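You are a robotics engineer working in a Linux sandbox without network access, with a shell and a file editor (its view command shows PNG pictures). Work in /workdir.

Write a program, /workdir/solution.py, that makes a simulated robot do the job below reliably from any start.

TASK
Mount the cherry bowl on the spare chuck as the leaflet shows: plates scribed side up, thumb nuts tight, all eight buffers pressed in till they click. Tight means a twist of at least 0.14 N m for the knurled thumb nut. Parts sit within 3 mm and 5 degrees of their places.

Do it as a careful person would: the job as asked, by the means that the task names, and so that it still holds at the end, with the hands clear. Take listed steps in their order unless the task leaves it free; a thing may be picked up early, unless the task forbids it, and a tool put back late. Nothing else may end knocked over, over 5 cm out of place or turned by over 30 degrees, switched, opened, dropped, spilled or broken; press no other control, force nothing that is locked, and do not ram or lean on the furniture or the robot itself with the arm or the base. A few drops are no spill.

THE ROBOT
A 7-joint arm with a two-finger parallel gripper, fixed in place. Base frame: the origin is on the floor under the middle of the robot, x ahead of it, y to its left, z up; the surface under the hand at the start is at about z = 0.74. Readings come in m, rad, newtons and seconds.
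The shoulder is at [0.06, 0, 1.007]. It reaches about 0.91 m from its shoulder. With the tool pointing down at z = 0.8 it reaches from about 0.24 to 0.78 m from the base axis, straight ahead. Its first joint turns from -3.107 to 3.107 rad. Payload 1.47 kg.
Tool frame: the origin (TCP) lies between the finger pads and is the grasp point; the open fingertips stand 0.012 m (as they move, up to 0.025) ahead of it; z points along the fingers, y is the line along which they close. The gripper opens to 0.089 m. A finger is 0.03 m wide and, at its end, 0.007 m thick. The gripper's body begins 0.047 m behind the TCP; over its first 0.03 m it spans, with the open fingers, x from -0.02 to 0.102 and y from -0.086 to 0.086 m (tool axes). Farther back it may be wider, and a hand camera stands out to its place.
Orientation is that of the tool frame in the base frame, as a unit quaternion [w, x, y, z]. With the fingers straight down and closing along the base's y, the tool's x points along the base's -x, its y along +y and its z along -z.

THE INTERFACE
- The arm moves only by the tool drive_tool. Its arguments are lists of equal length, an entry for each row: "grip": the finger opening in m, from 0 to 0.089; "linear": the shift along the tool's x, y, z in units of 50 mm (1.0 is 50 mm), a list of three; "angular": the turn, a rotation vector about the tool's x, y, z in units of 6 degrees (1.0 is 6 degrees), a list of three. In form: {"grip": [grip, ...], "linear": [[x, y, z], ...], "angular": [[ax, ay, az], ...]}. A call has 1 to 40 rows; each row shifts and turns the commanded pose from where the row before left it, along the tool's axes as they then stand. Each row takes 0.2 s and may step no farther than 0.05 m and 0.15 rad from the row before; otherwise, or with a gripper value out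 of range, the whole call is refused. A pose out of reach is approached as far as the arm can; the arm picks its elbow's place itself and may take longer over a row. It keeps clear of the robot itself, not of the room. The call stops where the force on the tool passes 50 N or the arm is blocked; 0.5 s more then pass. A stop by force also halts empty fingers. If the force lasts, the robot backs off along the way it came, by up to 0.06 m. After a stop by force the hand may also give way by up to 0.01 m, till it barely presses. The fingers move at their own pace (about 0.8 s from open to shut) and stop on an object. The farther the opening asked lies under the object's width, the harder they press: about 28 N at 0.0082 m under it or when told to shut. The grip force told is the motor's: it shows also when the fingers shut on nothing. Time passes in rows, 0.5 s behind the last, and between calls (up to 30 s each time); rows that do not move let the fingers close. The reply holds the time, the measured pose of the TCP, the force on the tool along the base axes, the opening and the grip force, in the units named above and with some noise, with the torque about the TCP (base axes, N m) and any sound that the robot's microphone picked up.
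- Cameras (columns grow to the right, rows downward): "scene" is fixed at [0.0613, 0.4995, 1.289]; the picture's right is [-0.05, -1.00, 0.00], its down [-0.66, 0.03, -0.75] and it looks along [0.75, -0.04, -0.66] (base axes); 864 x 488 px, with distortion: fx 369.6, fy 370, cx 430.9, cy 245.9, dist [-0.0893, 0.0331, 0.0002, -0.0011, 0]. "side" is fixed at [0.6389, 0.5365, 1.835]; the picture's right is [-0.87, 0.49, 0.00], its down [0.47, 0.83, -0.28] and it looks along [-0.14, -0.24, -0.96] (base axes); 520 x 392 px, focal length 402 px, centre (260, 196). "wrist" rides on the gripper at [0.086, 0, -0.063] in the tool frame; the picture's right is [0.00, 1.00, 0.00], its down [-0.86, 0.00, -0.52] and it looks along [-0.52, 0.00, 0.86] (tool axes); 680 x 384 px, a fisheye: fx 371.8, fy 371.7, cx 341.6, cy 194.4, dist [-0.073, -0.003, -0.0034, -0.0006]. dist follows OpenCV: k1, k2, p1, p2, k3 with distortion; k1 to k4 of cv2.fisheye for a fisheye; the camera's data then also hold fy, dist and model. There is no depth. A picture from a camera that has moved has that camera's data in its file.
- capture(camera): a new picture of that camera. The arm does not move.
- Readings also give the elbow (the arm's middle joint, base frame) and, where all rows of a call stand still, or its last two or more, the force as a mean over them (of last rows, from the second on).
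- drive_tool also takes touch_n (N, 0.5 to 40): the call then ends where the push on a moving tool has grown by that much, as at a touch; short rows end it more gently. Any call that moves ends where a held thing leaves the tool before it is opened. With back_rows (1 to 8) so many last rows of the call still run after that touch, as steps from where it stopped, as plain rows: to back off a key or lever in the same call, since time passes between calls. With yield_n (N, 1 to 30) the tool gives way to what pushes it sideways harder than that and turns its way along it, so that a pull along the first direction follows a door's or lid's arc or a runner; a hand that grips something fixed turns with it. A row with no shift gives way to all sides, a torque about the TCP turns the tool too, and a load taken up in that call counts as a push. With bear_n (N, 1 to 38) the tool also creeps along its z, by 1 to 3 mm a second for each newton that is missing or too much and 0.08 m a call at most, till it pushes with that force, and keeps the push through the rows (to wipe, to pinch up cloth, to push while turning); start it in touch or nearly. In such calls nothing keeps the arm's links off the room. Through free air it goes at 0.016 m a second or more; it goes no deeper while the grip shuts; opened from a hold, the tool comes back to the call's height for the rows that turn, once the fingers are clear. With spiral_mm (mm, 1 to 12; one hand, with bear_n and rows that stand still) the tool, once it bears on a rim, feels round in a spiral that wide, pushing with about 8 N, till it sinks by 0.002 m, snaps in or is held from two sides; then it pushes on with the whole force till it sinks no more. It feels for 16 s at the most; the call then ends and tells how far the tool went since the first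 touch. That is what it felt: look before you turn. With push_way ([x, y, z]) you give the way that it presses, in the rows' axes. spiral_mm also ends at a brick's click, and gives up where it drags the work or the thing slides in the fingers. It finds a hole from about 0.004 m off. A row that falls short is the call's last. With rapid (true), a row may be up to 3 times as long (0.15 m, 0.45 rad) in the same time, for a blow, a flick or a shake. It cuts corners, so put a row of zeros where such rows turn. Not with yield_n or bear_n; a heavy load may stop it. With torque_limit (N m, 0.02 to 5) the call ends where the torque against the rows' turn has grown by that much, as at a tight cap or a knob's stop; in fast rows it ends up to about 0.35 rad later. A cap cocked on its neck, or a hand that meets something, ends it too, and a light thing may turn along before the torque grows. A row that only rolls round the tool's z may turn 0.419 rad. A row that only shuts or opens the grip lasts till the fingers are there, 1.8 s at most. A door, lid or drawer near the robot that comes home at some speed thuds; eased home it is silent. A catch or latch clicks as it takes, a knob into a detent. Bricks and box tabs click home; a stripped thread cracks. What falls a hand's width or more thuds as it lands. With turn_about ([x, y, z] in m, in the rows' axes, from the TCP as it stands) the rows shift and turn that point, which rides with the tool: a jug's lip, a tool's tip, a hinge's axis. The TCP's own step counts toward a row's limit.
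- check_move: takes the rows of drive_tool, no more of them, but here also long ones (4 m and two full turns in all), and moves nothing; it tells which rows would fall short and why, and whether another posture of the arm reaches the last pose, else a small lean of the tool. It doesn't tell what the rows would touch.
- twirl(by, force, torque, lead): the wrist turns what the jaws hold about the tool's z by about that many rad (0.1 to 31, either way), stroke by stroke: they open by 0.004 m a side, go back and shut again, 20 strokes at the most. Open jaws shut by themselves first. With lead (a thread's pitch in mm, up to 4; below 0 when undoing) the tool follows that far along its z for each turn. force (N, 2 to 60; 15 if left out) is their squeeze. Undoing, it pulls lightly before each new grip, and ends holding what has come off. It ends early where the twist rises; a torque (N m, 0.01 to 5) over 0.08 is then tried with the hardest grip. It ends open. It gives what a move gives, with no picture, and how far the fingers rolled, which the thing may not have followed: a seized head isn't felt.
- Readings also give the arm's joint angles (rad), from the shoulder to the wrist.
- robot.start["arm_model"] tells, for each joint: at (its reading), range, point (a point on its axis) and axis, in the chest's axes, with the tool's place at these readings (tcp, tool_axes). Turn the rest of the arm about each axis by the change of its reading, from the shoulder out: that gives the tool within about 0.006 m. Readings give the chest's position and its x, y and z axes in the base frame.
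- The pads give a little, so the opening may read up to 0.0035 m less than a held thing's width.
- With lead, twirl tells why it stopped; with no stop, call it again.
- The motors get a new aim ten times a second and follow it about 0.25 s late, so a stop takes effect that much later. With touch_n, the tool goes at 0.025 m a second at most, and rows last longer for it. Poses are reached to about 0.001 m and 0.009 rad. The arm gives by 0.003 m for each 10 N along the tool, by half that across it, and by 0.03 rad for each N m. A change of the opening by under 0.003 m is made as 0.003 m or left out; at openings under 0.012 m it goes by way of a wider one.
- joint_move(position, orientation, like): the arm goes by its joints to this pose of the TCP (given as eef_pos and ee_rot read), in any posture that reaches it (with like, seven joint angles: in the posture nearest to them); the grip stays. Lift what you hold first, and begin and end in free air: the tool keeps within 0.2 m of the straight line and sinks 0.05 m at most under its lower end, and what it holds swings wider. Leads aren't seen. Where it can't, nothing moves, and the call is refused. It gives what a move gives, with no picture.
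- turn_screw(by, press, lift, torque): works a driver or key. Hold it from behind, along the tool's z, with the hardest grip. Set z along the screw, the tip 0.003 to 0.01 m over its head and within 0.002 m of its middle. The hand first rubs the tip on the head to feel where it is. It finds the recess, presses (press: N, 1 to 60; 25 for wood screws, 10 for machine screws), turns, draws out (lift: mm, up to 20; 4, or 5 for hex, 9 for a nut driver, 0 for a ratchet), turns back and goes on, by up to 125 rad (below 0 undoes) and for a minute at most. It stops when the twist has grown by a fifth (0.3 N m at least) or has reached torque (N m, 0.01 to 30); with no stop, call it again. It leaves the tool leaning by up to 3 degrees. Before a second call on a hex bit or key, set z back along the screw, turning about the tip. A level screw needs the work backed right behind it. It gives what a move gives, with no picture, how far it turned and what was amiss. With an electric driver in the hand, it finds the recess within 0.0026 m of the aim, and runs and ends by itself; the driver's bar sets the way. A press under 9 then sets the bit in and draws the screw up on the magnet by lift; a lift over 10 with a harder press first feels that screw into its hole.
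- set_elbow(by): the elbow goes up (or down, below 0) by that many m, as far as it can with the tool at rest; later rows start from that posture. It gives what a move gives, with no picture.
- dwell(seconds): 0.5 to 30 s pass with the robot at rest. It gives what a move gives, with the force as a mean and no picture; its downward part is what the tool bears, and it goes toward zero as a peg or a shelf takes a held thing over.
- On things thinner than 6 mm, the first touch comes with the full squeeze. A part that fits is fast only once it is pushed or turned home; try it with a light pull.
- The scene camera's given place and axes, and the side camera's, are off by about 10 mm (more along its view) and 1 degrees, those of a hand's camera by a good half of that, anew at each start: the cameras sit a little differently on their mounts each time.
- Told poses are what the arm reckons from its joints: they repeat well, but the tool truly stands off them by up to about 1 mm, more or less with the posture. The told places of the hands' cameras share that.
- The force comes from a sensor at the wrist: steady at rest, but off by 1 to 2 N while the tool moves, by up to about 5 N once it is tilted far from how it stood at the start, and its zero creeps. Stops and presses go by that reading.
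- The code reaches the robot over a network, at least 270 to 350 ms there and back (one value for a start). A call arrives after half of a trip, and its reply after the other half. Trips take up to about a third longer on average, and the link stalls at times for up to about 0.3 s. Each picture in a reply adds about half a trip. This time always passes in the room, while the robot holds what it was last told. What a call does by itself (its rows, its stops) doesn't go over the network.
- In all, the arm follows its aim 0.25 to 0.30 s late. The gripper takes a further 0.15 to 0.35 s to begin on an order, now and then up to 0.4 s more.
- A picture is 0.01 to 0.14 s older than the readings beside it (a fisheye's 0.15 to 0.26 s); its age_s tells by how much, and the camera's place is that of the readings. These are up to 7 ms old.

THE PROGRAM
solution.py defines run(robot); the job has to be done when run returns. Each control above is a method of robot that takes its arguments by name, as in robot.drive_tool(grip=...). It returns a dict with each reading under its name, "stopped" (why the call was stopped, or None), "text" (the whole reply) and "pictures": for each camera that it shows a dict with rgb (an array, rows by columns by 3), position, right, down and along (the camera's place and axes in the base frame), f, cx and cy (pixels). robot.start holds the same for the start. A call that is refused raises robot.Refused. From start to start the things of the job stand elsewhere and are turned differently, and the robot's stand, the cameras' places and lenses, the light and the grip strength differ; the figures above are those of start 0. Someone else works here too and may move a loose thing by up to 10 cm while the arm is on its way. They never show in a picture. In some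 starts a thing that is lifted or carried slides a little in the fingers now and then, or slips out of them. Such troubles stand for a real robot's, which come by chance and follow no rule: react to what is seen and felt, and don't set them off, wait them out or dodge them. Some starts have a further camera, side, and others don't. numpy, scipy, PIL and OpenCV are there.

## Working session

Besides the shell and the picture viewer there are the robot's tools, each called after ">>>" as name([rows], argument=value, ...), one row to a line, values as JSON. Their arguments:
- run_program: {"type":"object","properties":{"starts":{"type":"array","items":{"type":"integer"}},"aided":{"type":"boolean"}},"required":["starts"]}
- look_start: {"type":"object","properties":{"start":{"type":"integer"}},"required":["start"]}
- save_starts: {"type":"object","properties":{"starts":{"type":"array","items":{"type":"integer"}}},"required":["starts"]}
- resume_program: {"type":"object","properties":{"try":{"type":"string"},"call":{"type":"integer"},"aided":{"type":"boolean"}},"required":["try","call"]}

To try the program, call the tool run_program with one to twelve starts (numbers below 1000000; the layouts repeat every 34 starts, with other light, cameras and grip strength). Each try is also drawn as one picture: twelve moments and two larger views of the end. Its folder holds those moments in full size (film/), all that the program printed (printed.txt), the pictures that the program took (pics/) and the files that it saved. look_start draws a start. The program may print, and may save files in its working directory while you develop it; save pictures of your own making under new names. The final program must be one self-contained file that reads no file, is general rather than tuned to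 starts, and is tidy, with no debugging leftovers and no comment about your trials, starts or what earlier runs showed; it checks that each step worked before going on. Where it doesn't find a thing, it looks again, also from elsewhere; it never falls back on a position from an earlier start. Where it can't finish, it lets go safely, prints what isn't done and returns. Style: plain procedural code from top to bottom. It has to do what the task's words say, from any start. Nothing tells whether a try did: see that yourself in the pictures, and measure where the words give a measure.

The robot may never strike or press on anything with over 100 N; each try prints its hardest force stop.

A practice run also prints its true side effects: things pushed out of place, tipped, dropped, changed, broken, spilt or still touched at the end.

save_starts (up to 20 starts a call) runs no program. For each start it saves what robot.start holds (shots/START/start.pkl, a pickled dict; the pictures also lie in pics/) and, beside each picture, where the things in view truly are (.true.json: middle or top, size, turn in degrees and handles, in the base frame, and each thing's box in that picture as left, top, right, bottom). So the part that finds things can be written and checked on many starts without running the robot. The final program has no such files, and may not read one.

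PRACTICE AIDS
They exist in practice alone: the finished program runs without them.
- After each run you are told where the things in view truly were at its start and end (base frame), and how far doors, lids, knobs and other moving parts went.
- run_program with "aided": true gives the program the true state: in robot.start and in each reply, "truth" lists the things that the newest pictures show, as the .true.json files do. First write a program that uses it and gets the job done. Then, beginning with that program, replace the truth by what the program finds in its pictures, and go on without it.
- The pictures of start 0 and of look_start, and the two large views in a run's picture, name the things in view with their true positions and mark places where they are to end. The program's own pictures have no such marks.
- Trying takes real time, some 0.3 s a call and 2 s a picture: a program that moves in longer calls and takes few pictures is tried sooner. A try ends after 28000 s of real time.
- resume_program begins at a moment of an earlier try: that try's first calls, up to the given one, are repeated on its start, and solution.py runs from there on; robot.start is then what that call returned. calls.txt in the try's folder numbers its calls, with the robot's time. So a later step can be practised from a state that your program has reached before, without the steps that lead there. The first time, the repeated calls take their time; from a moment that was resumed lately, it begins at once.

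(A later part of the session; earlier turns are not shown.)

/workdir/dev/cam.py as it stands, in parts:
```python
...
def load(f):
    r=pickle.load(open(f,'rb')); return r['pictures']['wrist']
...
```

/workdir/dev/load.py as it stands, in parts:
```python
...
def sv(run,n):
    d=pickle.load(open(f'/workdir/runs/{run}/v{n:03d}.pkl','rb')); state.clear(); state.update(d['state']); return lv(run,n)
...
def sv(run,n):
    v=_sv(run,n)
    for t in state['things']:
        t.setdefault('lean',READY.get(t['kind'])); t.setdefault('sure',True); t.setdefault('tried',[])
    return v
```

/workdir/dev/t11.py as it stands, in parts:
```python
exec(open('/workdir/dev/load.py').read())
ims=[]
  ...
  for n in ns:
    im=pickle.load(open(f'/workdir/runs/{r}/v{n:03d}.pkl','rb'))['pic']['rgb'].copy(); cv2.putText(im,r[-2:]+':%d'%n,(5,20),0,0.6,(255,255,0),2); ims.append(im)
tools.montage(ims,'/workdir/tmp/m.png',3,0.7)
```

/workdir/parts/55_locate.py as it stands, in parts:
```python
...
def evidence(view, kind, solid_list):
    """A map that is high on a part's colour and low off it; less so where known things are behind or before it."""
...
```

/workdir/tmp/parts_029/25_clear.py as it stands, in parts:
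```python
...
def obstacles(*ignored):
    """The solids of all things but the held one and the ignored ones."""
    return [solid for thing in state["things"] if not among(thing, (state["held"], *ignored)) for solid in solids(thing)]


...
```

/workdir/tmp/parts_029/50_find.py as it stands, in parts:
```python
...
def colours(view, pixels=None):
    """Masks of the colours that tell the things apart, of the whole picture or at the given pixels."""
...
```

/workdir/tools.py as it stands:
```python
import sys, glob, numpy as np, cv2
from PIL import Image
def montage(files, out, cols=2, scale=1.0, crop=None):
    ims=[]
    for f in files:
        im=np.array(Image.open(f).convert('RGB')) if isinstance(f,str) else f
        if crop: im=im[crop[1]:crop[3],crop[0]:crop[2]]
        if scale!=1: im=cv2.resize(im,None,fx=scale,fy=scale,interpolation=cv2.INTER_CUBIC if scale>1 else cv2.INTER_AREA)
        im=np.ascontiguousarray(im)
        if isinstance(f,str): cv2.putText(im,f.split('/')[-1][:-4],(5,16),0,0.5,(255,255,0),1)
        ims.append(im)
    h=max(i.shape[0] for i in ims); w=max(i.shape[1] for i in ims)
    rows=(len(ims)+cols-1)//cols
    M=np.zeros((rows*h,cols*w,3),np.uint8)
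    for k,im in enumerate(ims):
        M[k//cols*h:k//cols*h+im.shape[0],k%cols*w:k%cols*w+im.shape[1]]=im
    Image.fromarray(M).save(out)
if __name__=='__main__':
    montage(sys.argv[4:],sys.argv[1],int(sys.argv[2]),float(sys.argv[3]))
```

```bash
cd /workdir; cat parts/90_job.py parts/40_move.py parts/25_clear.py parts/20_arm.py; cat dev/hooks.py dev/full.py dev/stress.py dev/load.py
```

```text
# ---------------------------------------------------------------- the job

def recover(robot):
    """After a setback: what the hand still holds is put down on the bench, what it has lost is given up for
    lost, and the hand opens and draws back."""
    thing = state["held"]
    if thing and holding():
        rise(robot, 0.02)
        unwind(robot)
        set_down(robot)
        return
    if thing:
        state["held"], thing["T"] = None, tool() @ thing["in_hand"]
        forget(thing)
        drive(robot, [], thing["grasp"]["opening"], rest=1)
    draw_back(robot)


def in_the_way(thing):
    """Whether a loose part lies on the chuck, or so near it that the plates would shut it in."""
    limit = {"nut": 0.125, "buffer": 0.13, "plug": 0.14, "bowl": 0.16, "plate": 0.135}[thing["kind"]]
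    return apart(middle_of(thing), every("chuck")[0]["T"][:3, 3]) < limit and thing["troubles"] < 4


def next_part(kind):
    """The part to deal with next while those of a kind are being seated, or None."""
    chuck = every("chuck")[0]["T"][:3, 3]
    parts = [thing for thing in loose(*COUNTS) if thing["kind"] == kind or (kind == "plate" and in_the_way(thing))]
    return min(parts, default=None,
               key=lambda one: (kind == "plate" and not in_the_way(one), one["troubles"] // 2, one["sure"] and ready(one),
                                not feasible(one, useful_pinches(one)), apart(middle_of(one), chuck)))


def move_aside(robot, thing):
    """Lays a part on a free piece of the bench. If it cannot well be pinched, drags it or moves its nearest neighbour."""
    options = feasible(thing, rough_pinches(thing))
    others = [other for other in loose(*COUNTS) if other is not thing and apart(middle_of(other), middle_of(thing)) < 0.13]
    if thing["kind"] == "plate" and thing["lean"] is not None:
        plan = (not options or options[0]["cost"] > 1.5) and drag_plan(thing)
    else:
        plan = not options and (thing["troubles"] > 1 or not others) and drag_plan(thing)
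    if plan:
        drag(robot, thing, *plan)
        return
    if not options:
        thing = min(others, default=None, key=lambda other: distances(middle_of(thing)[None], solids(other))[0])
        LOG("NO WAY", thing and thing["kind"])
        if thing is None or not inspect(robot, thing):
            return
        options = feasible(thing, rough_pinches(thing))
    if options:
        pick(robot, thing, options[0])
        set_down(robot)


def advance(robot, kind, seat, attempt):
    """Takes one step toward having all parts of a kind seated."""
    if state["lost"] or not loose(kind):
        search(robot, 1.2 * (attempt % 3 - 1))
    thing = next_part(kind)
    if thing is None or not inspect(robot, thing):
        return
    thing["troubles"] += 1
    grasp = useful_grasp(thing) if thing["kind"] == kind else None
    LOG("PART", thing["kind"], middle_of(thing), thing["lean"], "direct" if grasp else "aside")
    if grasp is None:
        move_aside(robot, thing)
        return
    pick(robot, thing, grasp)
    place = seating(thing, thing["in_hand"], grasp["opening"]) if ready(thing) else None
    if place:
        seat(robot, thing, *place)
    else:
        set_down(robot)


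def seat_all(robot, kind, seat):
    """Works till all parts of a kind are seated and fast, recovering from setbacks."""
    upset, empty_handed = False, 0
    for attempt in range(14 + 5 * COUNTS[kind]):
        try:
            if upset:
                recover(robot)
            upset = False
            CHECK(kind)
            slack = [buffer for buffer in every("buffer") if buffer["slack"]]
            if slack:
                press_in(robot, slack[0])
            elif free_seats(kind):
                advance(robot, kind, seat, attempt)
            else:
                return
        except Setback as setback:
            LOG("SETBACK", setback)
            upset = True
        empty_handed = 0 if len(every(kind)) >= COUNTS[kind] or loose(kind) else empty_handed + 1
        if empty_handed > 4:
            raise Failed("a %s was not found" % kind)
    raise Failed("not all %ss could be seated" % kind)


def get_to_know(robot):
    view = find_chuck(robot, begin(robot))
    find_leaflet(robot)
    calibrate([view] + look_round_chuck(robot))
    survey(robot)
    state["lost"] = None
    search(robot, 0)
    LOG("counts", {k: len(every(k)) for k in COUNTS})


def let_go(robot):
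    """Puts down what the hand still holds, on free bench or else straight below, and takes the hand clear."""
    with suppress(Setback, robot.Refused):
        if state["held"]:
            recover(robot)
    with suppress(Setback, robot.Refused):
        if state["held"]:
            drive(robot, [moved(tool(), -lowest(tool(), hand_points(OPEN)) * UP)], step=0.004, touch_n=2)
            release(robot, tool() @ state["held"]["in_hand"])
    state["held"] = None
    rise(robot, 0.06)


def run(robot):
    try:
        get_to_know(robot)
        seat_all(robot, "plate", seat_plate)
        seat_all(robot, "nut", seat_nut)
        seat_all(robot, "buffer", seat_buffer)
        seat_all(robot, "plug", seat_plug)
        seat_all(robot, "bowl", seat_bowl)
        print("The bowl is mounted.")
    except Exception as trouble:
        LOG(_tb.format_exc())
        print("Stopped: %s." % trouble)
        for kind, count in COUNTS.items():
            done = sum(thing["seat"] is not None and not thing["slack"] for thing in every(kind))
            if done < count:
                print("Not done: %s, %d of %d." % (kind, count - done, count))
    let_go(robot)


# ---------------------------------------------------------------- moving

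def read_pose(reading):
    return pose(reading["eef_pos"], Rotation.from_quat(np.roll(reading["ee_rot"], -1)).as_rotvec())


def tool():
    return read_pose(state["now"])


def drive(robot, poses, grip=None, step=0.04, rest=2, **options):
    """Takes the tool through the poses, then lets it rest for some rows. Returns why it was stopped, or None."""
    if grip is not None:
        state["grip"] = float(grip)
    rows, last = [], tool()
    for goal in poses:
        change = inverse(last) @ goal
        count = int(np.ceil(max(np.linalg.norm(change[:3, 3]) / step, np.linalg.norm(turn_of(change)) / 0.14, 1e-9)))
        stages = [between(last, goal, k / count) for k in range(count + 1)]
        rows += [inverse(a) @ b for a, b in zip(stages, stages[1:])]
        last = goal
    rows += [np.eye(4)] * rest
    for part in np.array_split(rows, -(-len(rows) // 40)):
        state["now"] = robot.drive_tool(grip=[state["grip"]] * len(part),
                                        linear=[(row[:3, 3] / 0.05).tolist() for row in part],
                                        angular=[(turn_of(row) / (6 * DEG)).tolist() for row in part], **options)
        state["clicks"] += "heard: snap" in state["now"]["text"]
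        if state["held"] and not holding():
            raise Setback("the %s slipped out of the fingers" % state["held"]["kind"])
        if state["now"]["stopped"] or "out of reach" in state["now"]["text"]:
            return state["now"]["stopped"] or "out of reach"
    return None


def holding():
    now = state["now"]
    return now["finger_gap"] > 0.003 and now["gripper_force"] > 8 and "left the tool" not in now["text"]


def miss(goal):
    """How far the tool is from a pose, a turn counted at a lever of 50 mm."""
    change = inverse(tool()) @ goal
    return max(np.linalg.norm(change[:3, 3]), 0.05 * np.linalg.norm(turn_of(change)))


def route(goal, bulge, height, spacing, points, solid_list):
    """Poses from above the tool to above a goal, as a move by the joints would go but for a bulge sideways.
    Each is lifted to a height and clear of the solids. None if they cannot be."""
    q_from, q_to = postures([tool(), goal])[0]
    q_from[6] += 2 * np.pi * round((state["now"]["joint angles"][6] - q_from[6]) / (2 * np.pi))
    sweep = np.abs((q_to - q_from) * [0.6, 0.6, 0.1, 0.5, 0.2, 0.25, 0.13]).max() + 2.5 * np.linalg.norm(bulge)
    shares = np.linspace(0, 1, int(sweep / spacing) + 2)
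    poses = arm_frames(q_from + np.outer(shares, q_to - q_from))[2]
    poses[0], poses[-1] = tool(), goal
    poses[:, :3, 3] += np.outer(4 * shares * (1 - shares), bulge)
    rises = height - lowest(poses, points)
    poses[:, 2, 3] += rises if state["held"] else np.maximum(rises, 0)
    poses[[0, -1], 2, 3] = np.maximum(poses[[0, -1], 2, 3], [tool()[2, 3], goal[2, 3]])
    left = np.arange(len(poses))
    for _ in range(40):
        lack = 0.01 - clearance(poses[left], points, solid_list)
        left = left[lack > 0]
        if not len(left):
            levels = np.pad(poses[:, 2, 3], 1, "edge")
            poses[:, 2, 3] = np.max([levels[:-2], levels[1:-1], levels[2:]], 0)
            return poses
        poses[left, 2, 3] += np.maximum(lack[lack > 0], 0.004)
    return None


def route_cost(poses, solid_list):
    """Grows with a route's length, with the poses that the arm may not reach, and with how far a held part
    would fall and what it would fall on."""
    q, room = postures(poses)
    if arm_clearance(q, solid_list).min() < 0.008 or np.abs(np.diff(q[1:], axis=0)).max(initial=0) > 1.5:
        return np.inf
    costs = 0.02 + 3 * (room < 0) + np.maximum(poses[:, 2, 3] - BENCH - 0.25, 0)
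    if state["held"]:
        load = poses @ state["held"]["in_hand"]
        outline = outline_points(state["held"]["kind"])
        under = apply(load, outline.mean(0, keepdims=True))[:, 0] * [1, 1, 0] + BENCH * UP
        crowded = distances(under, solid_list) < 1.5 * SIZES[state["held"]["kind"]]
        costs += lowest(load, outline) + 0.05 * crowded + 3 * ~on_bench(under)
    return costs.sum()


def travel(robot, goal, grip=None):
    """Goes to a pose in free air, over or round what stands in the way. A part is carried low and slowly.
    Where the goal is close beside something, the hand feels its way down."""
    points, solid_list = hand_points(max(state["now"]["finger_gap"], grip or 0)), obstacles()
    height, spacing = (0.02, 0.018) if state["held"] else (0.085, 0.032)
    best, least = None, np.inf
    for bulge in np.vstack([np.zeros(3), rings([(0.07, 0), (0.15, 0)], 8), rings([(0.1, 0.15)], 4)]):
        poses = route(goal, bulge, height, spacing, points, solid_list)
        cost = np.inf if poses is None else route_cost(poses, solid_list)
        if cost < least:
            best, least = poses, cost
        if least < 2 and not state["held"]:
            break
    if best is None:
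        raise Setback("there was no clear way for the arm")
    LOG("route", len(best), least)
    tight = clearance(goal[None], points, solid_list)[0] < 0.008
    stopped = drive(robot, [best[0], *best, best[-1], best[-1] if tight else goal], grip, step=1.5 * spacing, rest=3)
    if stopped in (None, "out of reach") and miss(goal) > 2 * MM and min(miss(goal), miss(best[-1])) < 0.03:
        stopped = drive(robot, [goal], rest=3, touch_n=6)
    if miss(goal) > 4 * MM:
        raise Setback("the arm did not get to its goal (%s)" % stopped)


def rise(robot, height, grip=None):
    drive(robot, [moved(tool(), height * UP)], grip, step=0.025)


def draw_back(robot):
    drive(robot, [moved(tool() @ pose((0, 0, -0.03)), 0.01 * UP)], step=0.02)


def raise_elbow(robot):
    """Brings an elbow that has drifted sideways back up, if there is room for that here."""
    now, solid_list, points = state["now"], obstacles(), hand_points(OPEN)
    q = np.linspace(now["joint angles"], postures([tool()])[0][0], 15)
    poses = arm_frames(q)[2]
    if (abs(q[0, 2] - q[-1, 2]) > 0.35 and lowest(poses, points).min() > 0.05
            and min(clearance(poses, points, solid_list).min(), arm_clearance(q, solid_list).min()) > 0.025):
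        with suppress(robot.Refused):
            state["now"] = robot.joint_move(position=list(now["eef_pos"]), orientation=list(now["ee_rot"]),
                                            like=q[-1].tolist())


def unwind(robot):
    """Where the shoulder has turned far round, goes high up and turns it back there."""
    if abs(state["now"]["joint angles"][2]) > 1.2:
        q = [[bearing(tool()[:3, 3]), 0.1, 0, 1.9, 0, 1.1, postures([tool()])[0][0, 6]]]
        LOG("NOTE unwind")
        with suppress(Setback):
            travel(robot, arm_frames(np.array(q))[2][0])
        raise_elbow(robot)


def rate(paths, points, margin, solid_list):
    """A cost for each path of tool poses, from the joints' room and the clearance of the arm and of the hand's
    points; infinite where one of them is lacking, or where the way up from its last pose is not free."""
    paths = np.array(paths)
    costs = np.zeros(len(paths))
    for k in range(paths.shape[1]):
        left = np.flatnonzero(costs < np.inf)
        if len(left):
            poses = paths[left, k]
            q, room = postures(poses)
            clear = np.minimum(clearance(poses, points, solid_list, k == paths.shape[1] - 1), arm_clearance(q, solid_list) - 0.01)
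            effort = np.abs(q - state["now"]["joint angles"]) @ [0.05, 0, 0, 0, 0.05, 0, 0.05]
            cost = effort + 2 * np.maximum(0.3 - room, 0) + 200 * np.maximum(margin + 5 * MM - clear, 0)
            possible = (room > 0) & (clear > margin) & (lowest(poses, points) > 0)
            costs[left] = np.maximum(costs[left], np.where(possible, cost, np.inf))
    return costs


def snap(robot):
    picture = robot.capture(camera="wrist")["pictures"]["wrist"]
    return make_view(picture, tool(), state["now"]["finger_gap"])


def look_at(robot, target, distance, yaw=None, tilts=(30, 15, 45, 0), ignored=None):
    """A picture of a point, from a side where nothing hides it (near yaw, if that is given); None if it is out
    of reach. The camera looks straight down when the hand's tilt is 30 degrees."""
    unwind(robot)
    hiding = obstacles(ignored)
    points, paths, costs = hand_points(OPEN), [], []
    for choice, tilt in enumerate(tilts):
        for turn in np.arange(0, 360, 15) * DEG:
            T = hand((0, 0, 0), turn + (yaw or 0), tilt * DEG)
            eye = T @ state["mount"]
            sight = target - np.outer(np.linspace(0.02, distance, 25), eye[:3, 2])
            paths.append([lifted(moved(T, sight[-1] - eye[:3, 3]), 0.085, points)])
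            hidden = np.clip(1.5 - distances(sight, hiding, False).min() / 0.01, 0, 2)
            costs.append(0.1 * choice + 3 * hidden + (0 if yaw is None else 2 * abs(wrap(turn))))
    costs = costs + rate(paths, points, 0.015, obstacles())
    for k in np.argsort(costs)[:(costs < np.inf).sum()][:13:6]:
        try:
            travel(robot, paths[k][0], OPEN)
        except Setback as setback:
            LOG("SETBACK look", setback)
            draw_back(robot)
            continue
        raise_elbow(robot)
        return snap(robot)
    return None


# ---------------------------------------------------------------- clearance

def solids(thing):
    """A thing's simple solids: shape, pose and half sizes."""
    return [(shape, thing["T"] @ T, half) for shape, T, half in SOLIDS[thing["kind"]]]


def obstacles(*ignored):
    """The solids of all things but the held one and the ignored ones."""
    return [solid for thing in state["things"] if not among(thing, (state["held"], *ignored)) for solid in solids(thing)]


def distances(points, obstacle_list, filled=True):
    """Signed distance from each point to the nearest solid, 0.1 m at the most. With filled, the room under
    a level solid counts as taken, so that the way up from a free point is free too."""
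    nearest = np.full(len(points), 0.1)
    squares = (points ** 2).sum(1)
    for shape, T, half in obstacle_list:
        middle = T[:3, 3]
        near = np.flatnonzero(squares - 2 * points @ middle + middle @ middle < (np.linalg.norm(half) + 0.1) ** 2)
        local = (points[near] - middle) @ T[:3, :3]
        over = np.abs(local) - half
        if filled and T[2, 2] > 0.99:
            over[:, 2] = local[:, 2] - half[2]
        if shape != "box":
            radius = np.hypot(local[:, 0], local[:, 1])
            over[:, 0], over[:, 1] = radius - half[0], -1
            if shape == "sector":
                over[:, 1] = np.maximum(PLATE_INNER - radius, (np.abs(local[:, 1]) - local[:, 0]) / np.sqrt(2))
        away = np.linalg.norm(np.maximum(over, 0), axis=1) + np.minimum(over.max(1), 0)
        nearest[near] = np.minimum(nearest[near], away)
    return nearest


def finger_points(gap):
    tip, inner = tip_reach(gap), gap / 2
    swing_out = np.arcsin((inner - 0.009) / 0.055) + 28.4 * DEG
    elbow = np.array([0.035 + 0.056 * np.sin(swing_out), 0.056 * np.cos(swing_out) - 0.091])
    linkage = np.vstack([np.linspace([inner + 0.026, tip - 0.05], elbow, 5), np.linspace(elbow, [0.045, -0.095], 4)[1:3]])
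    across = np.linspace(-0.016, 0.016, 7)
    one = np.vstack([grid(across, inner + np.array([0, 0.007]), tip - np.array([0, 0.005, 0.01, 0.02, 0.03, 0.04])),
                     grid([-0.009, 0, 0.009], [inner + 0.014], tip - np.array([0.012, 0.024, 0.034])),
                     grid(across[::2], [inner + 0.018], [tip - 0.043]),
                     [(x, y, z) for x in (-0.008, 0.008) for y, z in linkage]])
    return np.vstack([one, one * [1, -1, 1]])


def body_points():
    palm = [grid(np.linspace(-x, x, 4), np.linspace(-y, y, 7), [z])
            for x, y, z in ((0.022, 0.048, -0.047), (0.026, 0.051, -0.067), (0.031, 0.051, -0.09),
                            (0.035, 0.048, -0.115), (0.038, 0.043, -0.14))]
    camera = [grid([x], [-0.02, 0, 0.02], [z]) for x, z in ((0.096, -0.056), (0.076, -0.068), (0.104, -0.07),
              (0.112, -0.085), (0.09, -0.1), (0.07, -0.105), (0.055, -0.115))]
    wrist = rings([(0.044, -0.165), (0.047, -0.2), (0.056, -0.235), (0.056, -0.27)], 10)
    return np.vstack(palm + camera + [grid([-0.056, -0.043], [-0.02, 0, 0.02], [-0.078, -0.1, -0.12]), wrist])


def hand_points(gap, load=True):
    """Points on the hand and, with load, on what it holds, in the tool frame."""
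    points = [finger_points(gap), body_points()]
    if load and state["held"]:
        points.append(apply(state["held"]["in_hand"], outline_points(state["held"]["kind"])))
    return np.vstack(points)


def outline_points(kind):
    """Points on the upper and lower edges of a part's solids, in its own frame."""
    points = []
    for shape, T, half in SOLIDS[kind]:
        angles = np.linspace(-45, 45, 13) * DEG if shape == "sector" else np.arange(16) * np.pi / 8
        for radius in (PLATE_INNER, 0.055, half[0]) if shape == "sector" else half[:1]:
            points += [T[:3, 3] + radius * way(a) + z * UP for a in angles for z in (-half[2], half[2])]
    return np.array(points)


def arm_clearance(q, obstacle_list):
    """Least distance from the forearm to the bench and the solids, for rows of joint angles."""
    points, axes, _ = arm_frames(q)
    balls = np.stack([points[:, 5] - d * axes[:, 4] for d in (0, 0.05, 0.1, 0.15)], 1)
    room = np.minimum(distances(balls.reshape(-1, 3), obstacle_list).reshape(len(q), -1), balls[..., 2] - BENCH)
    return (room - [0.065, 0.055, 0.05, 0.05]).min(1)


def clearance(poses, points, obstacle_list, filled=True):
    """Least distance from the points to the solids, for each pose of the points' frame."""
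    return distances(apply(poses, points).reshape(-1, 3), obstacle_list, filled).reshape(len(poses), -1).min(1)


def lowest(T, points):
    """Height above the bench of the lowest of the points, for a pose of their frame or for each of many."""
    return apply(T, points)[..., 2].min(-1) - BENCH


def lifted(T, height, points):
    """The pose raised till none of its points is under this height above the bench."""
    return moved(T, max(0, height - lowest(T, points)) * UP)


# ---------------------------------------------------------------- the arm's kinematics

def arm_frames(q):
    """Joint points, joint axes and tool poses for rows of joint angles."""
    model = state["model"]
    R = np.tile(np.eye(3), (len(q), 1, 1))
    t = np.tile(model["chest"], (len(q), 1))
    points, axes = [], []
    for k in range(7):
        points.append(R @ model["point"][k] + t)
        axes.append(R @ model["axis"][k])
        R = R @ Rotation.from_rotvec(np.outer(q[:, k] - model["at"][k], model["axis"][k])).as_matrix()
        t = points[k] - R @ model["point"][k]
    T = np.tile(np.eye(4), (len(q), 1, 1))
    T[:, :3, :3] = R @ model["tool_axes"].T
    T[:, :3, 3] = R @ model["tcp"] + t
    return np.stack(points, 1), np.stack(axes, 1), T


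def bearing(place):
    shoulder = state["model"]["point"][0]
    return np.arctan2(place[..., 1] - shoulder[1], place[..., 0] - shoulder[0])


def postures(goals):
    """Elbow-up joint angles for tool poses, and how much room the joints have there (below 0: none)."""
    goals = np.asarray(goals)
    q = np.tile([0.0, 0.3, 0.0, 1.8, 0.0, 1.1, 0.0], (len(goals), 1))
    q[:, 0] = bearing(goals[:, :3, 3])
    weight = np.array([1, 1, 0.3, 1, 1, 1, 0])
    for _ in range(40):
        points, axes, T = arm_frames(q)
        z, z_goal = T[:, :3, 2], goals[:, :3, 2]
        miss = np.hstack([goals[:, :3, 3] - T[:, :3, 3], 0.3 * (z_goal - z)])
        J = np.concatenate([np.cross(axes, T[:, None, :3, 3] - points), 0.3 * np.cross(axes, z[:, None])], 2)
        J = J * weight[:, None]
        pull = np.linalg.solve(J.transpose(0, 2, 1) @ J + 2e-4 * np.eye(6), miss[..., None])
        step = (J @ pull)[..., 0] * weight
        q += step / np.maximum(1, np.abs(step).max(1, keepdims=True) / 0.25)
        q[:, 3] = np.minimum(q[:, 3], 3.1)
    x_goal = goals[:, :3, 0]
    q[:, 6] = np.arctan2((x_goal * T[:, :3, 1]).sum(1), (x_goal * T[:, :3, 0]).sum(1))
    stretch = np.linalg.norm(points[:, 5] - points[:, 1], axis=1)
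    room = np.min([2.9 - np.abs(q[:, 6]), 2.2 - np.abs(q[:, 4]), 3.0 - q[:, 3], q[:, 5] - 0.12,
                   2.6 - q[:, 5], 10 * (0.6465 - stretch)], 0)
    return q, np.where(np.linalg.norm(miss, axis=1) < 1 * MM, room, -1.0)

import pickle as _pk, time as _time, traceback as _tb, os as _os
_log = {"n": 0, "calls": 0}
_snap0, _drive0 = snap, drive
class Counted:
    def __init__(self, robot):
        self._r = robot; self.start = robot.start; self.Refused = robot.Refused
    def __getattr__(self, name):
        f = getattr(self._r, name)
        def call(**k):
            try:
                r = f(**k)
            except self.Refused as e:
                LOG("NOTE refused", name, str(e)[:150]); raise
            _log["calls"] += 1
            if name not in ("capture",):
                extra = [l[:200] for l in r["text"].split("\n") if not l.startswith(("stops so far", "time", "eef", "ee_", "contact", "moment", "finger_gap", "gripper", "joint", "elbow", "chest", "mean force"))]
                o = {a: (np.round(b, 3).tolist() if not isinstance(b, bool) else b) for a, b in k.items() if a not in ("grip", "linear", "angular")}
                LOG("  ", name[:5], len(k.get("grip", [])), o or "", r.get("eef_pos"), "F", r.get("contact_force"), "M", r.get("moment"), "gap", r.get("finger_gap"), r.get("gripper_force"), "q", np.round(r.get("joint angles", 0), 1).tolist(), extra or "")
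            return r
        return call
def snap(robot):
    r = robot.capture(camera="wrist"); w = r["pictures"]["wrist"]
    _log["n"] += 1
    _pk.dump(dict(pic=w, tool=tool(), gap=state["now"]["finger_gap"], truth=r.get("truth"), mount=state["mount"], state=_plain()), open("v%03d.pkl" % _log["n"], "wb"))
    LOG("snap", _log["n"])
    return make_view(w, tool(), state["now"]["finger_gap"])
def _plain():
    s = dict(state); s["now"] = {k: v for k, v in state["now"].items() if k != "pictures"}
    return s
def LOG(*a):
    with open("log.txt", "a") as f:
        print("%.0f #%d" % (state["now"]["time"], _log["calls"]), *[np.round(x, 4).tolist() if isinstance(x, (np.ndarray, float, np.floating)) else x for x in a], file=f)
def CHECK(name=""):
    _pk.dump(dict(state=_plain(), log=dict(_log)), open("c%04d.pkl" % _log["calls"], "wb")); LOG("CHECKPOINT", name)
def RESUME(robot, path):
    d = _pk.load(open(path, "rb")); state.update(clicks=0); state.update(d["state"]); _log.update(d["log"])
    if "eef_pos" in robot.start: state["now"] = robot.start
_run0, _know0 = run, get_to_know
def get_to_know(robot):
    if robot.start["time"] > 0:
        import glob as _g
        paths = [l.strip() for l in open("/workdir/dev/resume.txt") if l.strip()]
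        path = min(paths, key=lambda p: np.abs(np.array(_pk.load(open(p, "rb"))["state"]["now"]["eef_pos"]) - robot.start["eef_pos"]).max())
        RESUME(robot, path); LOG("RESUMED", path)
    else:
        _know0(robot)
def run(robot):
    _run0(Counted(robot))
exec(open("/workdir/dev/full.py").read())
_rnd = np.random.default_rng(int(_time.time() * 1000) % 100000)
_left = {"plate": 2, "nut": 2, "buffer": 2, "plug": 1, "bowl": 1}
_P = {"plate": 0.22, "nut": 0.22, "buffer": 0.1, "plug": 0.5, "bowl": 0.5}
_drive1 = drive
def drive(robot, poses, grip=None, step=0.04, rest=2, **options):
    th = state["held"]
    lowering = options.get("touch_n") == 4 and step == 0.003
    if th and (len(poses) > 6 or lowering) and _left[th["kind"]] and _rnd.random() < _P[th["kind"]] * (0.5 if lowering else 1.3):
        _left[th["kind"]] -= 1
        if lowering:
            poses = [between(tool(), poses[0], s) for s in _rnd.uniform(0, 0.5) + np.array([0, 0.05, 0.1])]; j = 1
        else:
            j = max(1, int(len(poses) * _rnd.uniform(0.1, 1) ** 0.4) - 1)
        _drive1(robot, poses[:j], grip, step, 1)
        state["held"] = None
        LOG("NOTE testdrop", th["kind"], "lowering" if lowering else "", apply(inverse(state["bench"]), middle_of({**th, "T": tool() @ th["in_hand"]})).round(3))
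        _drive1(robot, poses[j:j + 3], state["now"]["finger_gap"] + 0.006, step, 0)
        state["held"] = th
        _drive1(robot, [], th["grasp"]["opening"], rest=1)
        raise Setback("testdrop")
    return _drive1(robot, poses, grip, step, rest, **options)
import pickle, glob, json, numpy as np, sys
sys.path.insert(0,'/workdir')
import tools
np.set_printoptions(precision=4,suppress=True,linewidth=200)
exec(''.join(open(f).read() for f in sorted(glob.glob('/workdir/parts/*.py'))))
def LOG(*a): pass
def told_camera(w):
    C=np.eye(4); C[:3,:3]=Rotation.from_matrix(np.array([w['right'],w['down'],w['along']]).T).as_matrix(); C[:3,3]=w['position']; return C
def read_pose(r):
    q=r['ee_rot']; return pose(r['eef_pos'],Rotation.from_quat(list(q[1:])+[q[0]]).as_rotvec())
def init(i):
    s=pickle.load(open(f'/workdir/shots/{i%34}/start.pkl','rb'))
    state.clear()
    state['model']={k:np.array(v,float) for k,v in s['arm_model'].items()}; state['model']['chest']=np.array(s['chest position'])
    state['mount']=inverse(read_pose(s))@told_camera(s['pictures']['wrist'])
    state['now']=s; state['things']=[]; state['held']=None; state['grip']=OPEN
    return s
def truth(i):
    T={}
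    for c in ('scene','wrist','side'):
        for t in json.load(open(f'/workdir/shots/{i%34}/pics/000_{c}.true.json'))['things']:
            T[(t['name'],tuple(t['centre']))]=t
    return list(T.values())
def lv(run,n,keep=False):
    d=pickle.load(open(f'/workdir/runs/{run}/v{n:03d}.pkl','rb'))
    if not keep: state['mount']=d['mount']
    v=make_view(d['pic'],d['tool'],d['gap']); v['d']=d; return v
def mont(run,ns,cols=3,scale=0.8,crop=None,out='/workdir/tmp/m.png'):
    ims=[]
    for n in ns:
        im=pickle.load(open(f'/workdir/runs/{run}/v{n:03d}.pkl','rb'))['pic']['rgb'].copy()
        if crop: im=np.ascontiguousarray(im[crop[1]:crop[3],crop[0]:crop[2]])
        cv2.putText(im,str(n),(5,20),0,0.6,(255,255,0),2); ims.append(im)
    tools.montage(ims,out,cols,scale)
def true_T(t):
    k=t['name'].split()[-1]; c=t['centre']; y=t['yaw']*DEG
    if k=='plate': return flat(c[0],c[1],BENCH,y)@pose((-0.0522,0,0))
    if k=='buffer': return lying(np.array(c)+0.0045*way(y),y)
    return flat(c[0],c[1],BENCH,0)
def ck(run,n=-1):
    d=pickle.load(open(sorted(glob.glob(f'/workdir/runs/{run}/c*.pkl'))[n],'rb')); state.clear(); state.update(d['state'])
def sv(run,n):
    d=pickle.load(open(f'/workdir/runs/{run}/v{n:03d}.pkl','rb')); state.clear(); state.update(d['state']); return lv(run,n)
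def draw(v,P,s=3,col=(255,0,0),im=None):
    if im is None: im=cv2.resize(v['rgb'],None,fx=s,fy=s,interpolation=cv2.INTER_CUBIC)
    for u in project(v,np.asarray(P)): cv2.circle(im,(int((u[0]+0.5)*s*4),int((u[1]+0.5)*s*4)),4,col,-1,shift=2)
    return im
def around(v,im,P,half,s=3):
    u=(project(v,np.asarray(P))+0.5)*s
    return cv2.getRectSubPix(im,(2*half*s,2*half*s),(float(u[0]),float(u[1])))
_sv=sv
def sv(run,n):
    v=_sv(run,n)
    for t in state['things']:
        t.setdefault('lean',READY.get(t['kind'])); t.setdefault('sure',True); t.setdefault('tried',[])
    return v
```

```bash
cd /workdir; for r in 033_start93 033_start68 033_start37; do echo == $r; grep -n -E "testdrop|LOCATE|poses|snap|SETBACK|PART" runs/$r/log.txt | awk -F'#' '{split($2,a," "); if (a[1]>=660) print}' | cut -c1-170 | head -40; done
```

```text
== 033_start93
1080:2565 #667 NOTE testdrop plug lowering [0.004, 0.003, 0.125]
1083:2568 #669 SETBACK the plug slipped out of the fingers
1089:2575 #673 snap 157
1092:2580 #675 snap 158
1096:2591 #678 snap 159
1100:2599 #681 snap 160
1103:2605 #683 snap 161
1107:2613 #686 snap 162
1108:2613 #686 poses plug [(0, 0.004), (90, 0.007), (180, 0.008)] 0.036 True
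1109:2613 #686 LOCATE plug 0.0084 180 [0.5362, 0.5176, 0.7547] 180.0
1113:2622 #688 snap 163
1118:2636 #692 snap 164
1121:2642 #694 snap 165
1124:2649 #696 snap 166
1127:2654 #698 snap 167
1130:2660 #700 snap 168
1131:2660 #700 poses plug [(0, 0.012), (90, 0.045), (180, 0.014)] 0.08 True
1132:2660 #700 LOCATE plug 0.045 90 [0.3476, 0.3605, 0.754] 90.0
1135:2679 #702 snap 169
1139:2687 #705 snap 170
1143:2695 #708 snap 171
1146:2701 #710 snap 172
1150:2709 #713 snap 173
1151:2709 #713 poses plug [(0, 0.006), (90, 0.008), (180, 0.007)] 0.039 True
1152:2709 #713 LOCATE plug 0.0079 90 [0.6507, 0.3954, 0.754] 90.0
1156:2716 #715 snap 174
1160:2726 #718 snap 175
1163:2733 #720 snap 176
1166:2738 #722 snap 177
1169:2744 #724 snap 178
1170:2744 #724 poses plug [(0, 0.013), (90, 0.033), (180, 0.014)] 0.096 True
1171:2744 #724 LOCATE plug 0.0957 None [0.3894, 0.3515, 0.8271] 39.9654
1172:2744 #724 LOCATE plug 0 None False False
1175:2763 #726 snap 179
1178:2767 #728 snap 180
1183:2780 #732 snap 181
1186:2787 #734 snap 182
1189:2792 #736 snap 183
1193:2801 #739 snap 184
1194:2801 #739 poses plug [(0, 0.07), (90, 0.138), (180, 0.071)] 0.146 False
== 033_start68
1062:2490 #660 snap 151
1070:2506 #665 NOTE testdrop plug  [-0.011, -0.055, 0.166]
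1073:2509 #667 SETBACK the plug slipped out of the fingers
1079:2517 #671 snap 152
1082:2524 #673 snap 153
1085:2529 #675 snap 154
1089:2537 #678 snap 155
1090:2537 #678 poses plug [(0, 0.05), (90, 0.019), (180, 0.137)] 0.09 True
1091:2537 #678 LOCATE plug 0.1372 180 [0.6127, 0.0611, 0.7547] 180.0
1095:2544 #680 snap 156
1100:2558 #684 snap 157
1103:2567 #686 snap 158
1106:2571 #688 snap 159
1109:2578 #690 snap 160
1110:2578 #690 poses plug [(0, 0.021), (90, 0.052), (180, 0.046)] 0.121 True
1111:2578 #690 LOCATE plug 0.1214 None [0.4457, 0.1805, 0.83] 90.1656
1114:2594 #692 snap 161
1118:2604 #695 snap 162
1121:2609 #697 snap 163
1124:2613 #699 snap 164
1128:2621 #702 snap 165
1129:2621 #702 poses plug [(0, 0.048), (90, 0.139), (180, 0.064)] 0.145 False
1130:2621 #702 LOCATE plug 0.139 90 [0.7808, -0.2606, 0.754] 90.0
1133:2632 #704 snap 166
1136:2639 #706 snap 167
1140:2651 #709 snap 168
1143:2657 #711 snap 169
1146:2662 #713 snap 170
1150:2670 #716 snap 171
1151:2670 #716 poses plug [(0, 0.017), (90, 0.02), (180, 0.084)] 0.105 True
1152:2670 #716 LOCATE plug 0.0837 180 [0.6132, 0.0614, 0.7547] 180.0
1156:2678 #718 snap 172
1160:2688 #721 snap 173
1163:2694 #723 snap 174
1166:2700 #725 snap 175
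1169:2705 #727 snap 176
1172:2712 #729 snap 177
1173:2712 #729 poses plug [(0, 0.007), (90, 0.051), (180, 0.027)] 0.114 True
1174:2712 #729 LOCATE plug 0.1135 None [0.4505, 0.201, 0.8452] 69.2213
1178:2731 #732 snap 178
== 033_start37
1068:2515 #660 snap 178
1069:2515 #660 PART buffer [0.3287, -0.1269, 0.749] 90 direct
1073:2528 #663 snap 179
1090:2568 #676 snap 180
1099:2579 #680    drive 8 {'bear_n': 26, 'push_way': [-0.002, -0.008, 1.0]} [0.3867, 0.2341, 0.8636] F [-9.9, -6.4, 26.0] M [-0.39, 0.31, 0.01] gap 0.0 22.2 q [0.9, -0.1,
1102:2583 #682 snap 181
1108:2593 #685 snap 182
1109:2593 #685 PART buffer [0.5123, -0.0814, 0.749] 90 aside
1112:2600 #687 snap 183
1126:2626 #697 snap 184
1127:2626 #697 PART buffer [0.552, -0.1268, 0.749] 90 direct
1130:2634 #699 snap 185
1144:2659 #709 snap 186
1145:2659 #709 PART buffer [0.5484, -0.1305, 0.749] 90 direct
1148:2664 #711 snap 187
1164:2697 #723 snap 188
1171:2706 #726    drive 8 {'bear_n': 15, 'push_way': [-0.008, -0.003, 1.0]} [0.5239, 0.2912, 0.8634] F [-6.7, -2.7, 15.0] M [-0.31, 0.26, -0.02] gap 0.0 21.8 q [0.7, 0.4,
1174:2710 #728 snap 189
1181:2719 #731 snap 190
1184:2725 #733 snap 191
1187:2730 #735 snap 192
1191:2738 #738 snap 193
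1192:2738 #738 poses plug [(0, 0.018), (90, 0.03), (180, 0.015)] 0.032 True
1193:2738 #738 LOCATE plug 0.0297 90 [0.5102, 0.2221, 0.754] 90.0
1198:2753 #741 snap 194
1202:2762 #744 snap 195
1206:2771 #747 snap 196
1211:2784 #751 snap 197
1212:2784 #751 poses plug [(0, 0.015), (90, 0.045), (180, -0.009)] 0.064 True
1213:2784 #751 LOCATE plug 0.0447 90 [0.2285, -0.0155, 0.754] 90.0
1218:2800 #754 snap 198
1221:2807 #756 snap 199
1224:2812 #758 snap 200
1228:2821 #761 snap 201
1229:2821 #761 poses plug [(0, 0.454), (90, 0.143), (180, 0.292)] 0.46 False
1230:2821 #761 LOCATE plug 0.4543 0 [0.6951, -0.0913, 0.795] 0.0
1233:2827 #763 snap 202
1234:2827 #763 PART plug [0.6952, -0.0916, 0.795] 0 direct
1237:2832 #765 snap 203
1245:2850 #770 NOTE testdrop plug  [0.013, -0.011, 0.16]
```

```bash
cd /workdir; grep -n -E "testdrop|LOCATE|poses|snap|SETBACK|PART" runs/033_start37/log.txt | awk -F'#' '{split($2,a," "); if (a[1]>=770) print}' | cut -c1-170 | head -30; cat > tmp/a.py <<'E'
exec(open('/workdir/dev/load.py').read())
ims=[]
for r,ns in (('033_start93',[157,158,163]),('033_start68',[156,157,159]),('033_start37',[204,205,206])):
    for n in ns:
        im=pickle.load(open(f'/workdir/runs/{r}/v{n:03d}.pkl','rb'))['pic']['rgb'].copy()
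        cv2.putText(im,r[-2:]+' '+str(n),(5,20),0,0.6,(255,255,0),2); ims.append(im)
tools.montage(ims,'/workdir/tmp/m.png',3,0.9)
E
python3 tmp/a.py
```

```text
1245:2850 #770 NOTE testdrop plug  [0.013, -0.011, 0.16]
1248:2853 #772 SETBACK the plug slipped out of the fingers
1254:2861 #776 snap 204
1257:2870 #778 snap 205
1260:2877 #780 snap 206
1263:2881 #782 snap 207
1266:2888 #784 snap 208
1267:2888 #784 poses plug [(0, 0.018), (90, 0.041), (180, 0.016)] 0.084 True
1268:2888 #784 LOCATE plug 0.0414 90 [0.4463, 0.3375, 0.754] 90.0
1271:2907 #786 snap 209
1274:2912 #788 snap 210
1277:2918 #790 snap 211
1280:2925 #792 snap 212
1284:2932 #795 snap 213
1288:2942 #798 snap 214
1289:2942 #798 poses plug [(0, 0.06), (90, 0.2), (180, 0.067)] 0.207 False
1290:2942 #798 LOCATE plug 0.2 90 [0.2085, 0.2037, 0.754] 90.0
1291:2942 #798 PART plug [0.2085, 0.2037, 0.754] 90 aside
1298:2959 #803 SETBACK the fingers did not shut on the plug
1304:2970 #807 snap 215
1308:2979 #810 snap 216
1312:2986 #813 snap 217
1317:3001 #817 snap 218
1318:3001 #817 poses plug [(0, 0.067), (90, 0.115), (180, 0.073)] 0.121 False
1319:3001 #817 LOCATE plug 0.1153 90 [0.2022, 0.2569, 0.754] 90.0
1323:3007 #819 snap 219
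1327:3014 #822 snap 220
1330:3023 #824 snap 221
1333:3029 #826 snap 222
1336:3034 #828 snap 223
```

View /workdir/tmp/m.png

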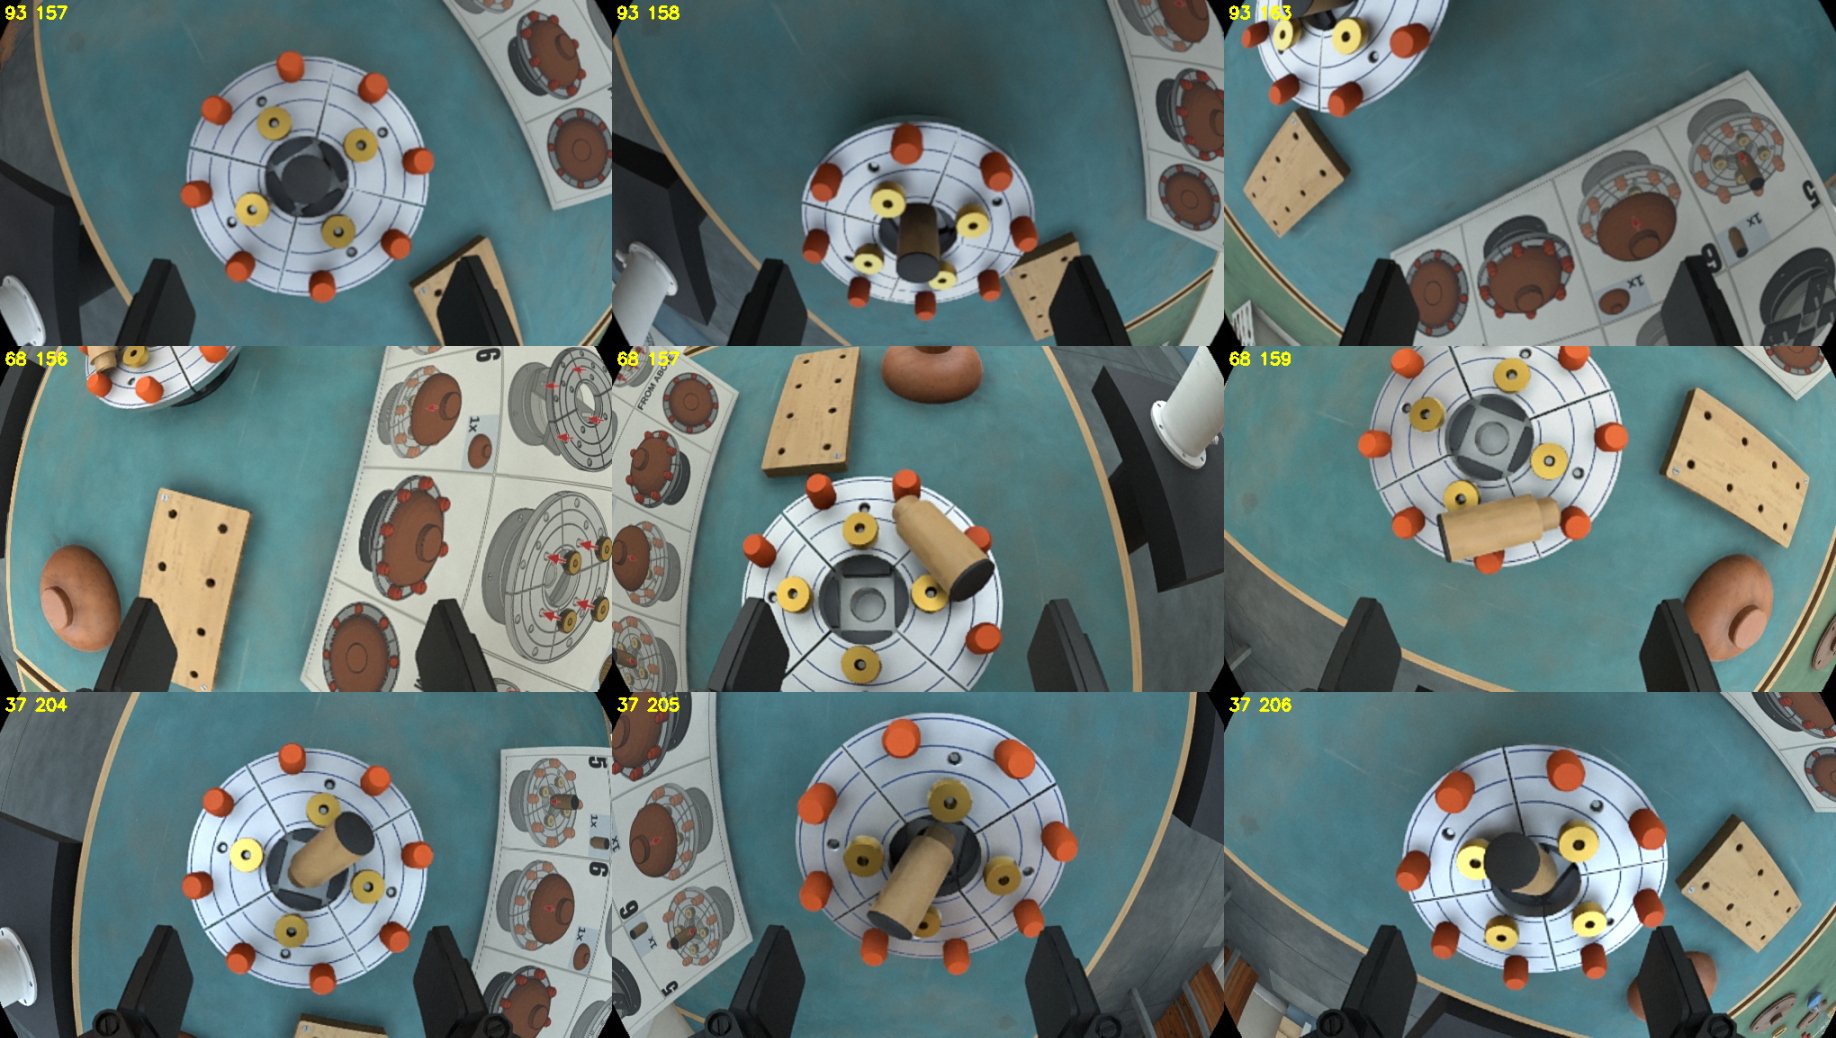

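```bash
cd /workdir; cat > tmp/a.py <<'E'
exec(open('/workdir/dev/load.py').read())
ims=[]
for r,ns in (('033_start93',[158,160]),('033_start68',[157,159]),('033_start37',[204,205])):
    for n in ns:
        v=sv(r,n); m=colours(v)
        im=np.zeros_like(v['rgb'])
        for k,c in (('bench',(0,80,80)),('pale',(200,200,200)),('dark',(0,0,255)),('cherry',(150,60,30)),('orange',(255,0,0)),('wood',(0,255,0)),('brass',(255,255,0))):
            im[m[k]>0]=c
        e=evidence(v,'plug',obstacles())
        ims+=[v['rgb'].copy(),im,np.uint8(np.clip((e+0.5)*255,0,255))[...,None].repeat(3,2)]
tools.montage(ims,'/workdir/tmp/m.png',3,0.7)
E
python3 tmp/a.py
```

```text
(no output)
```

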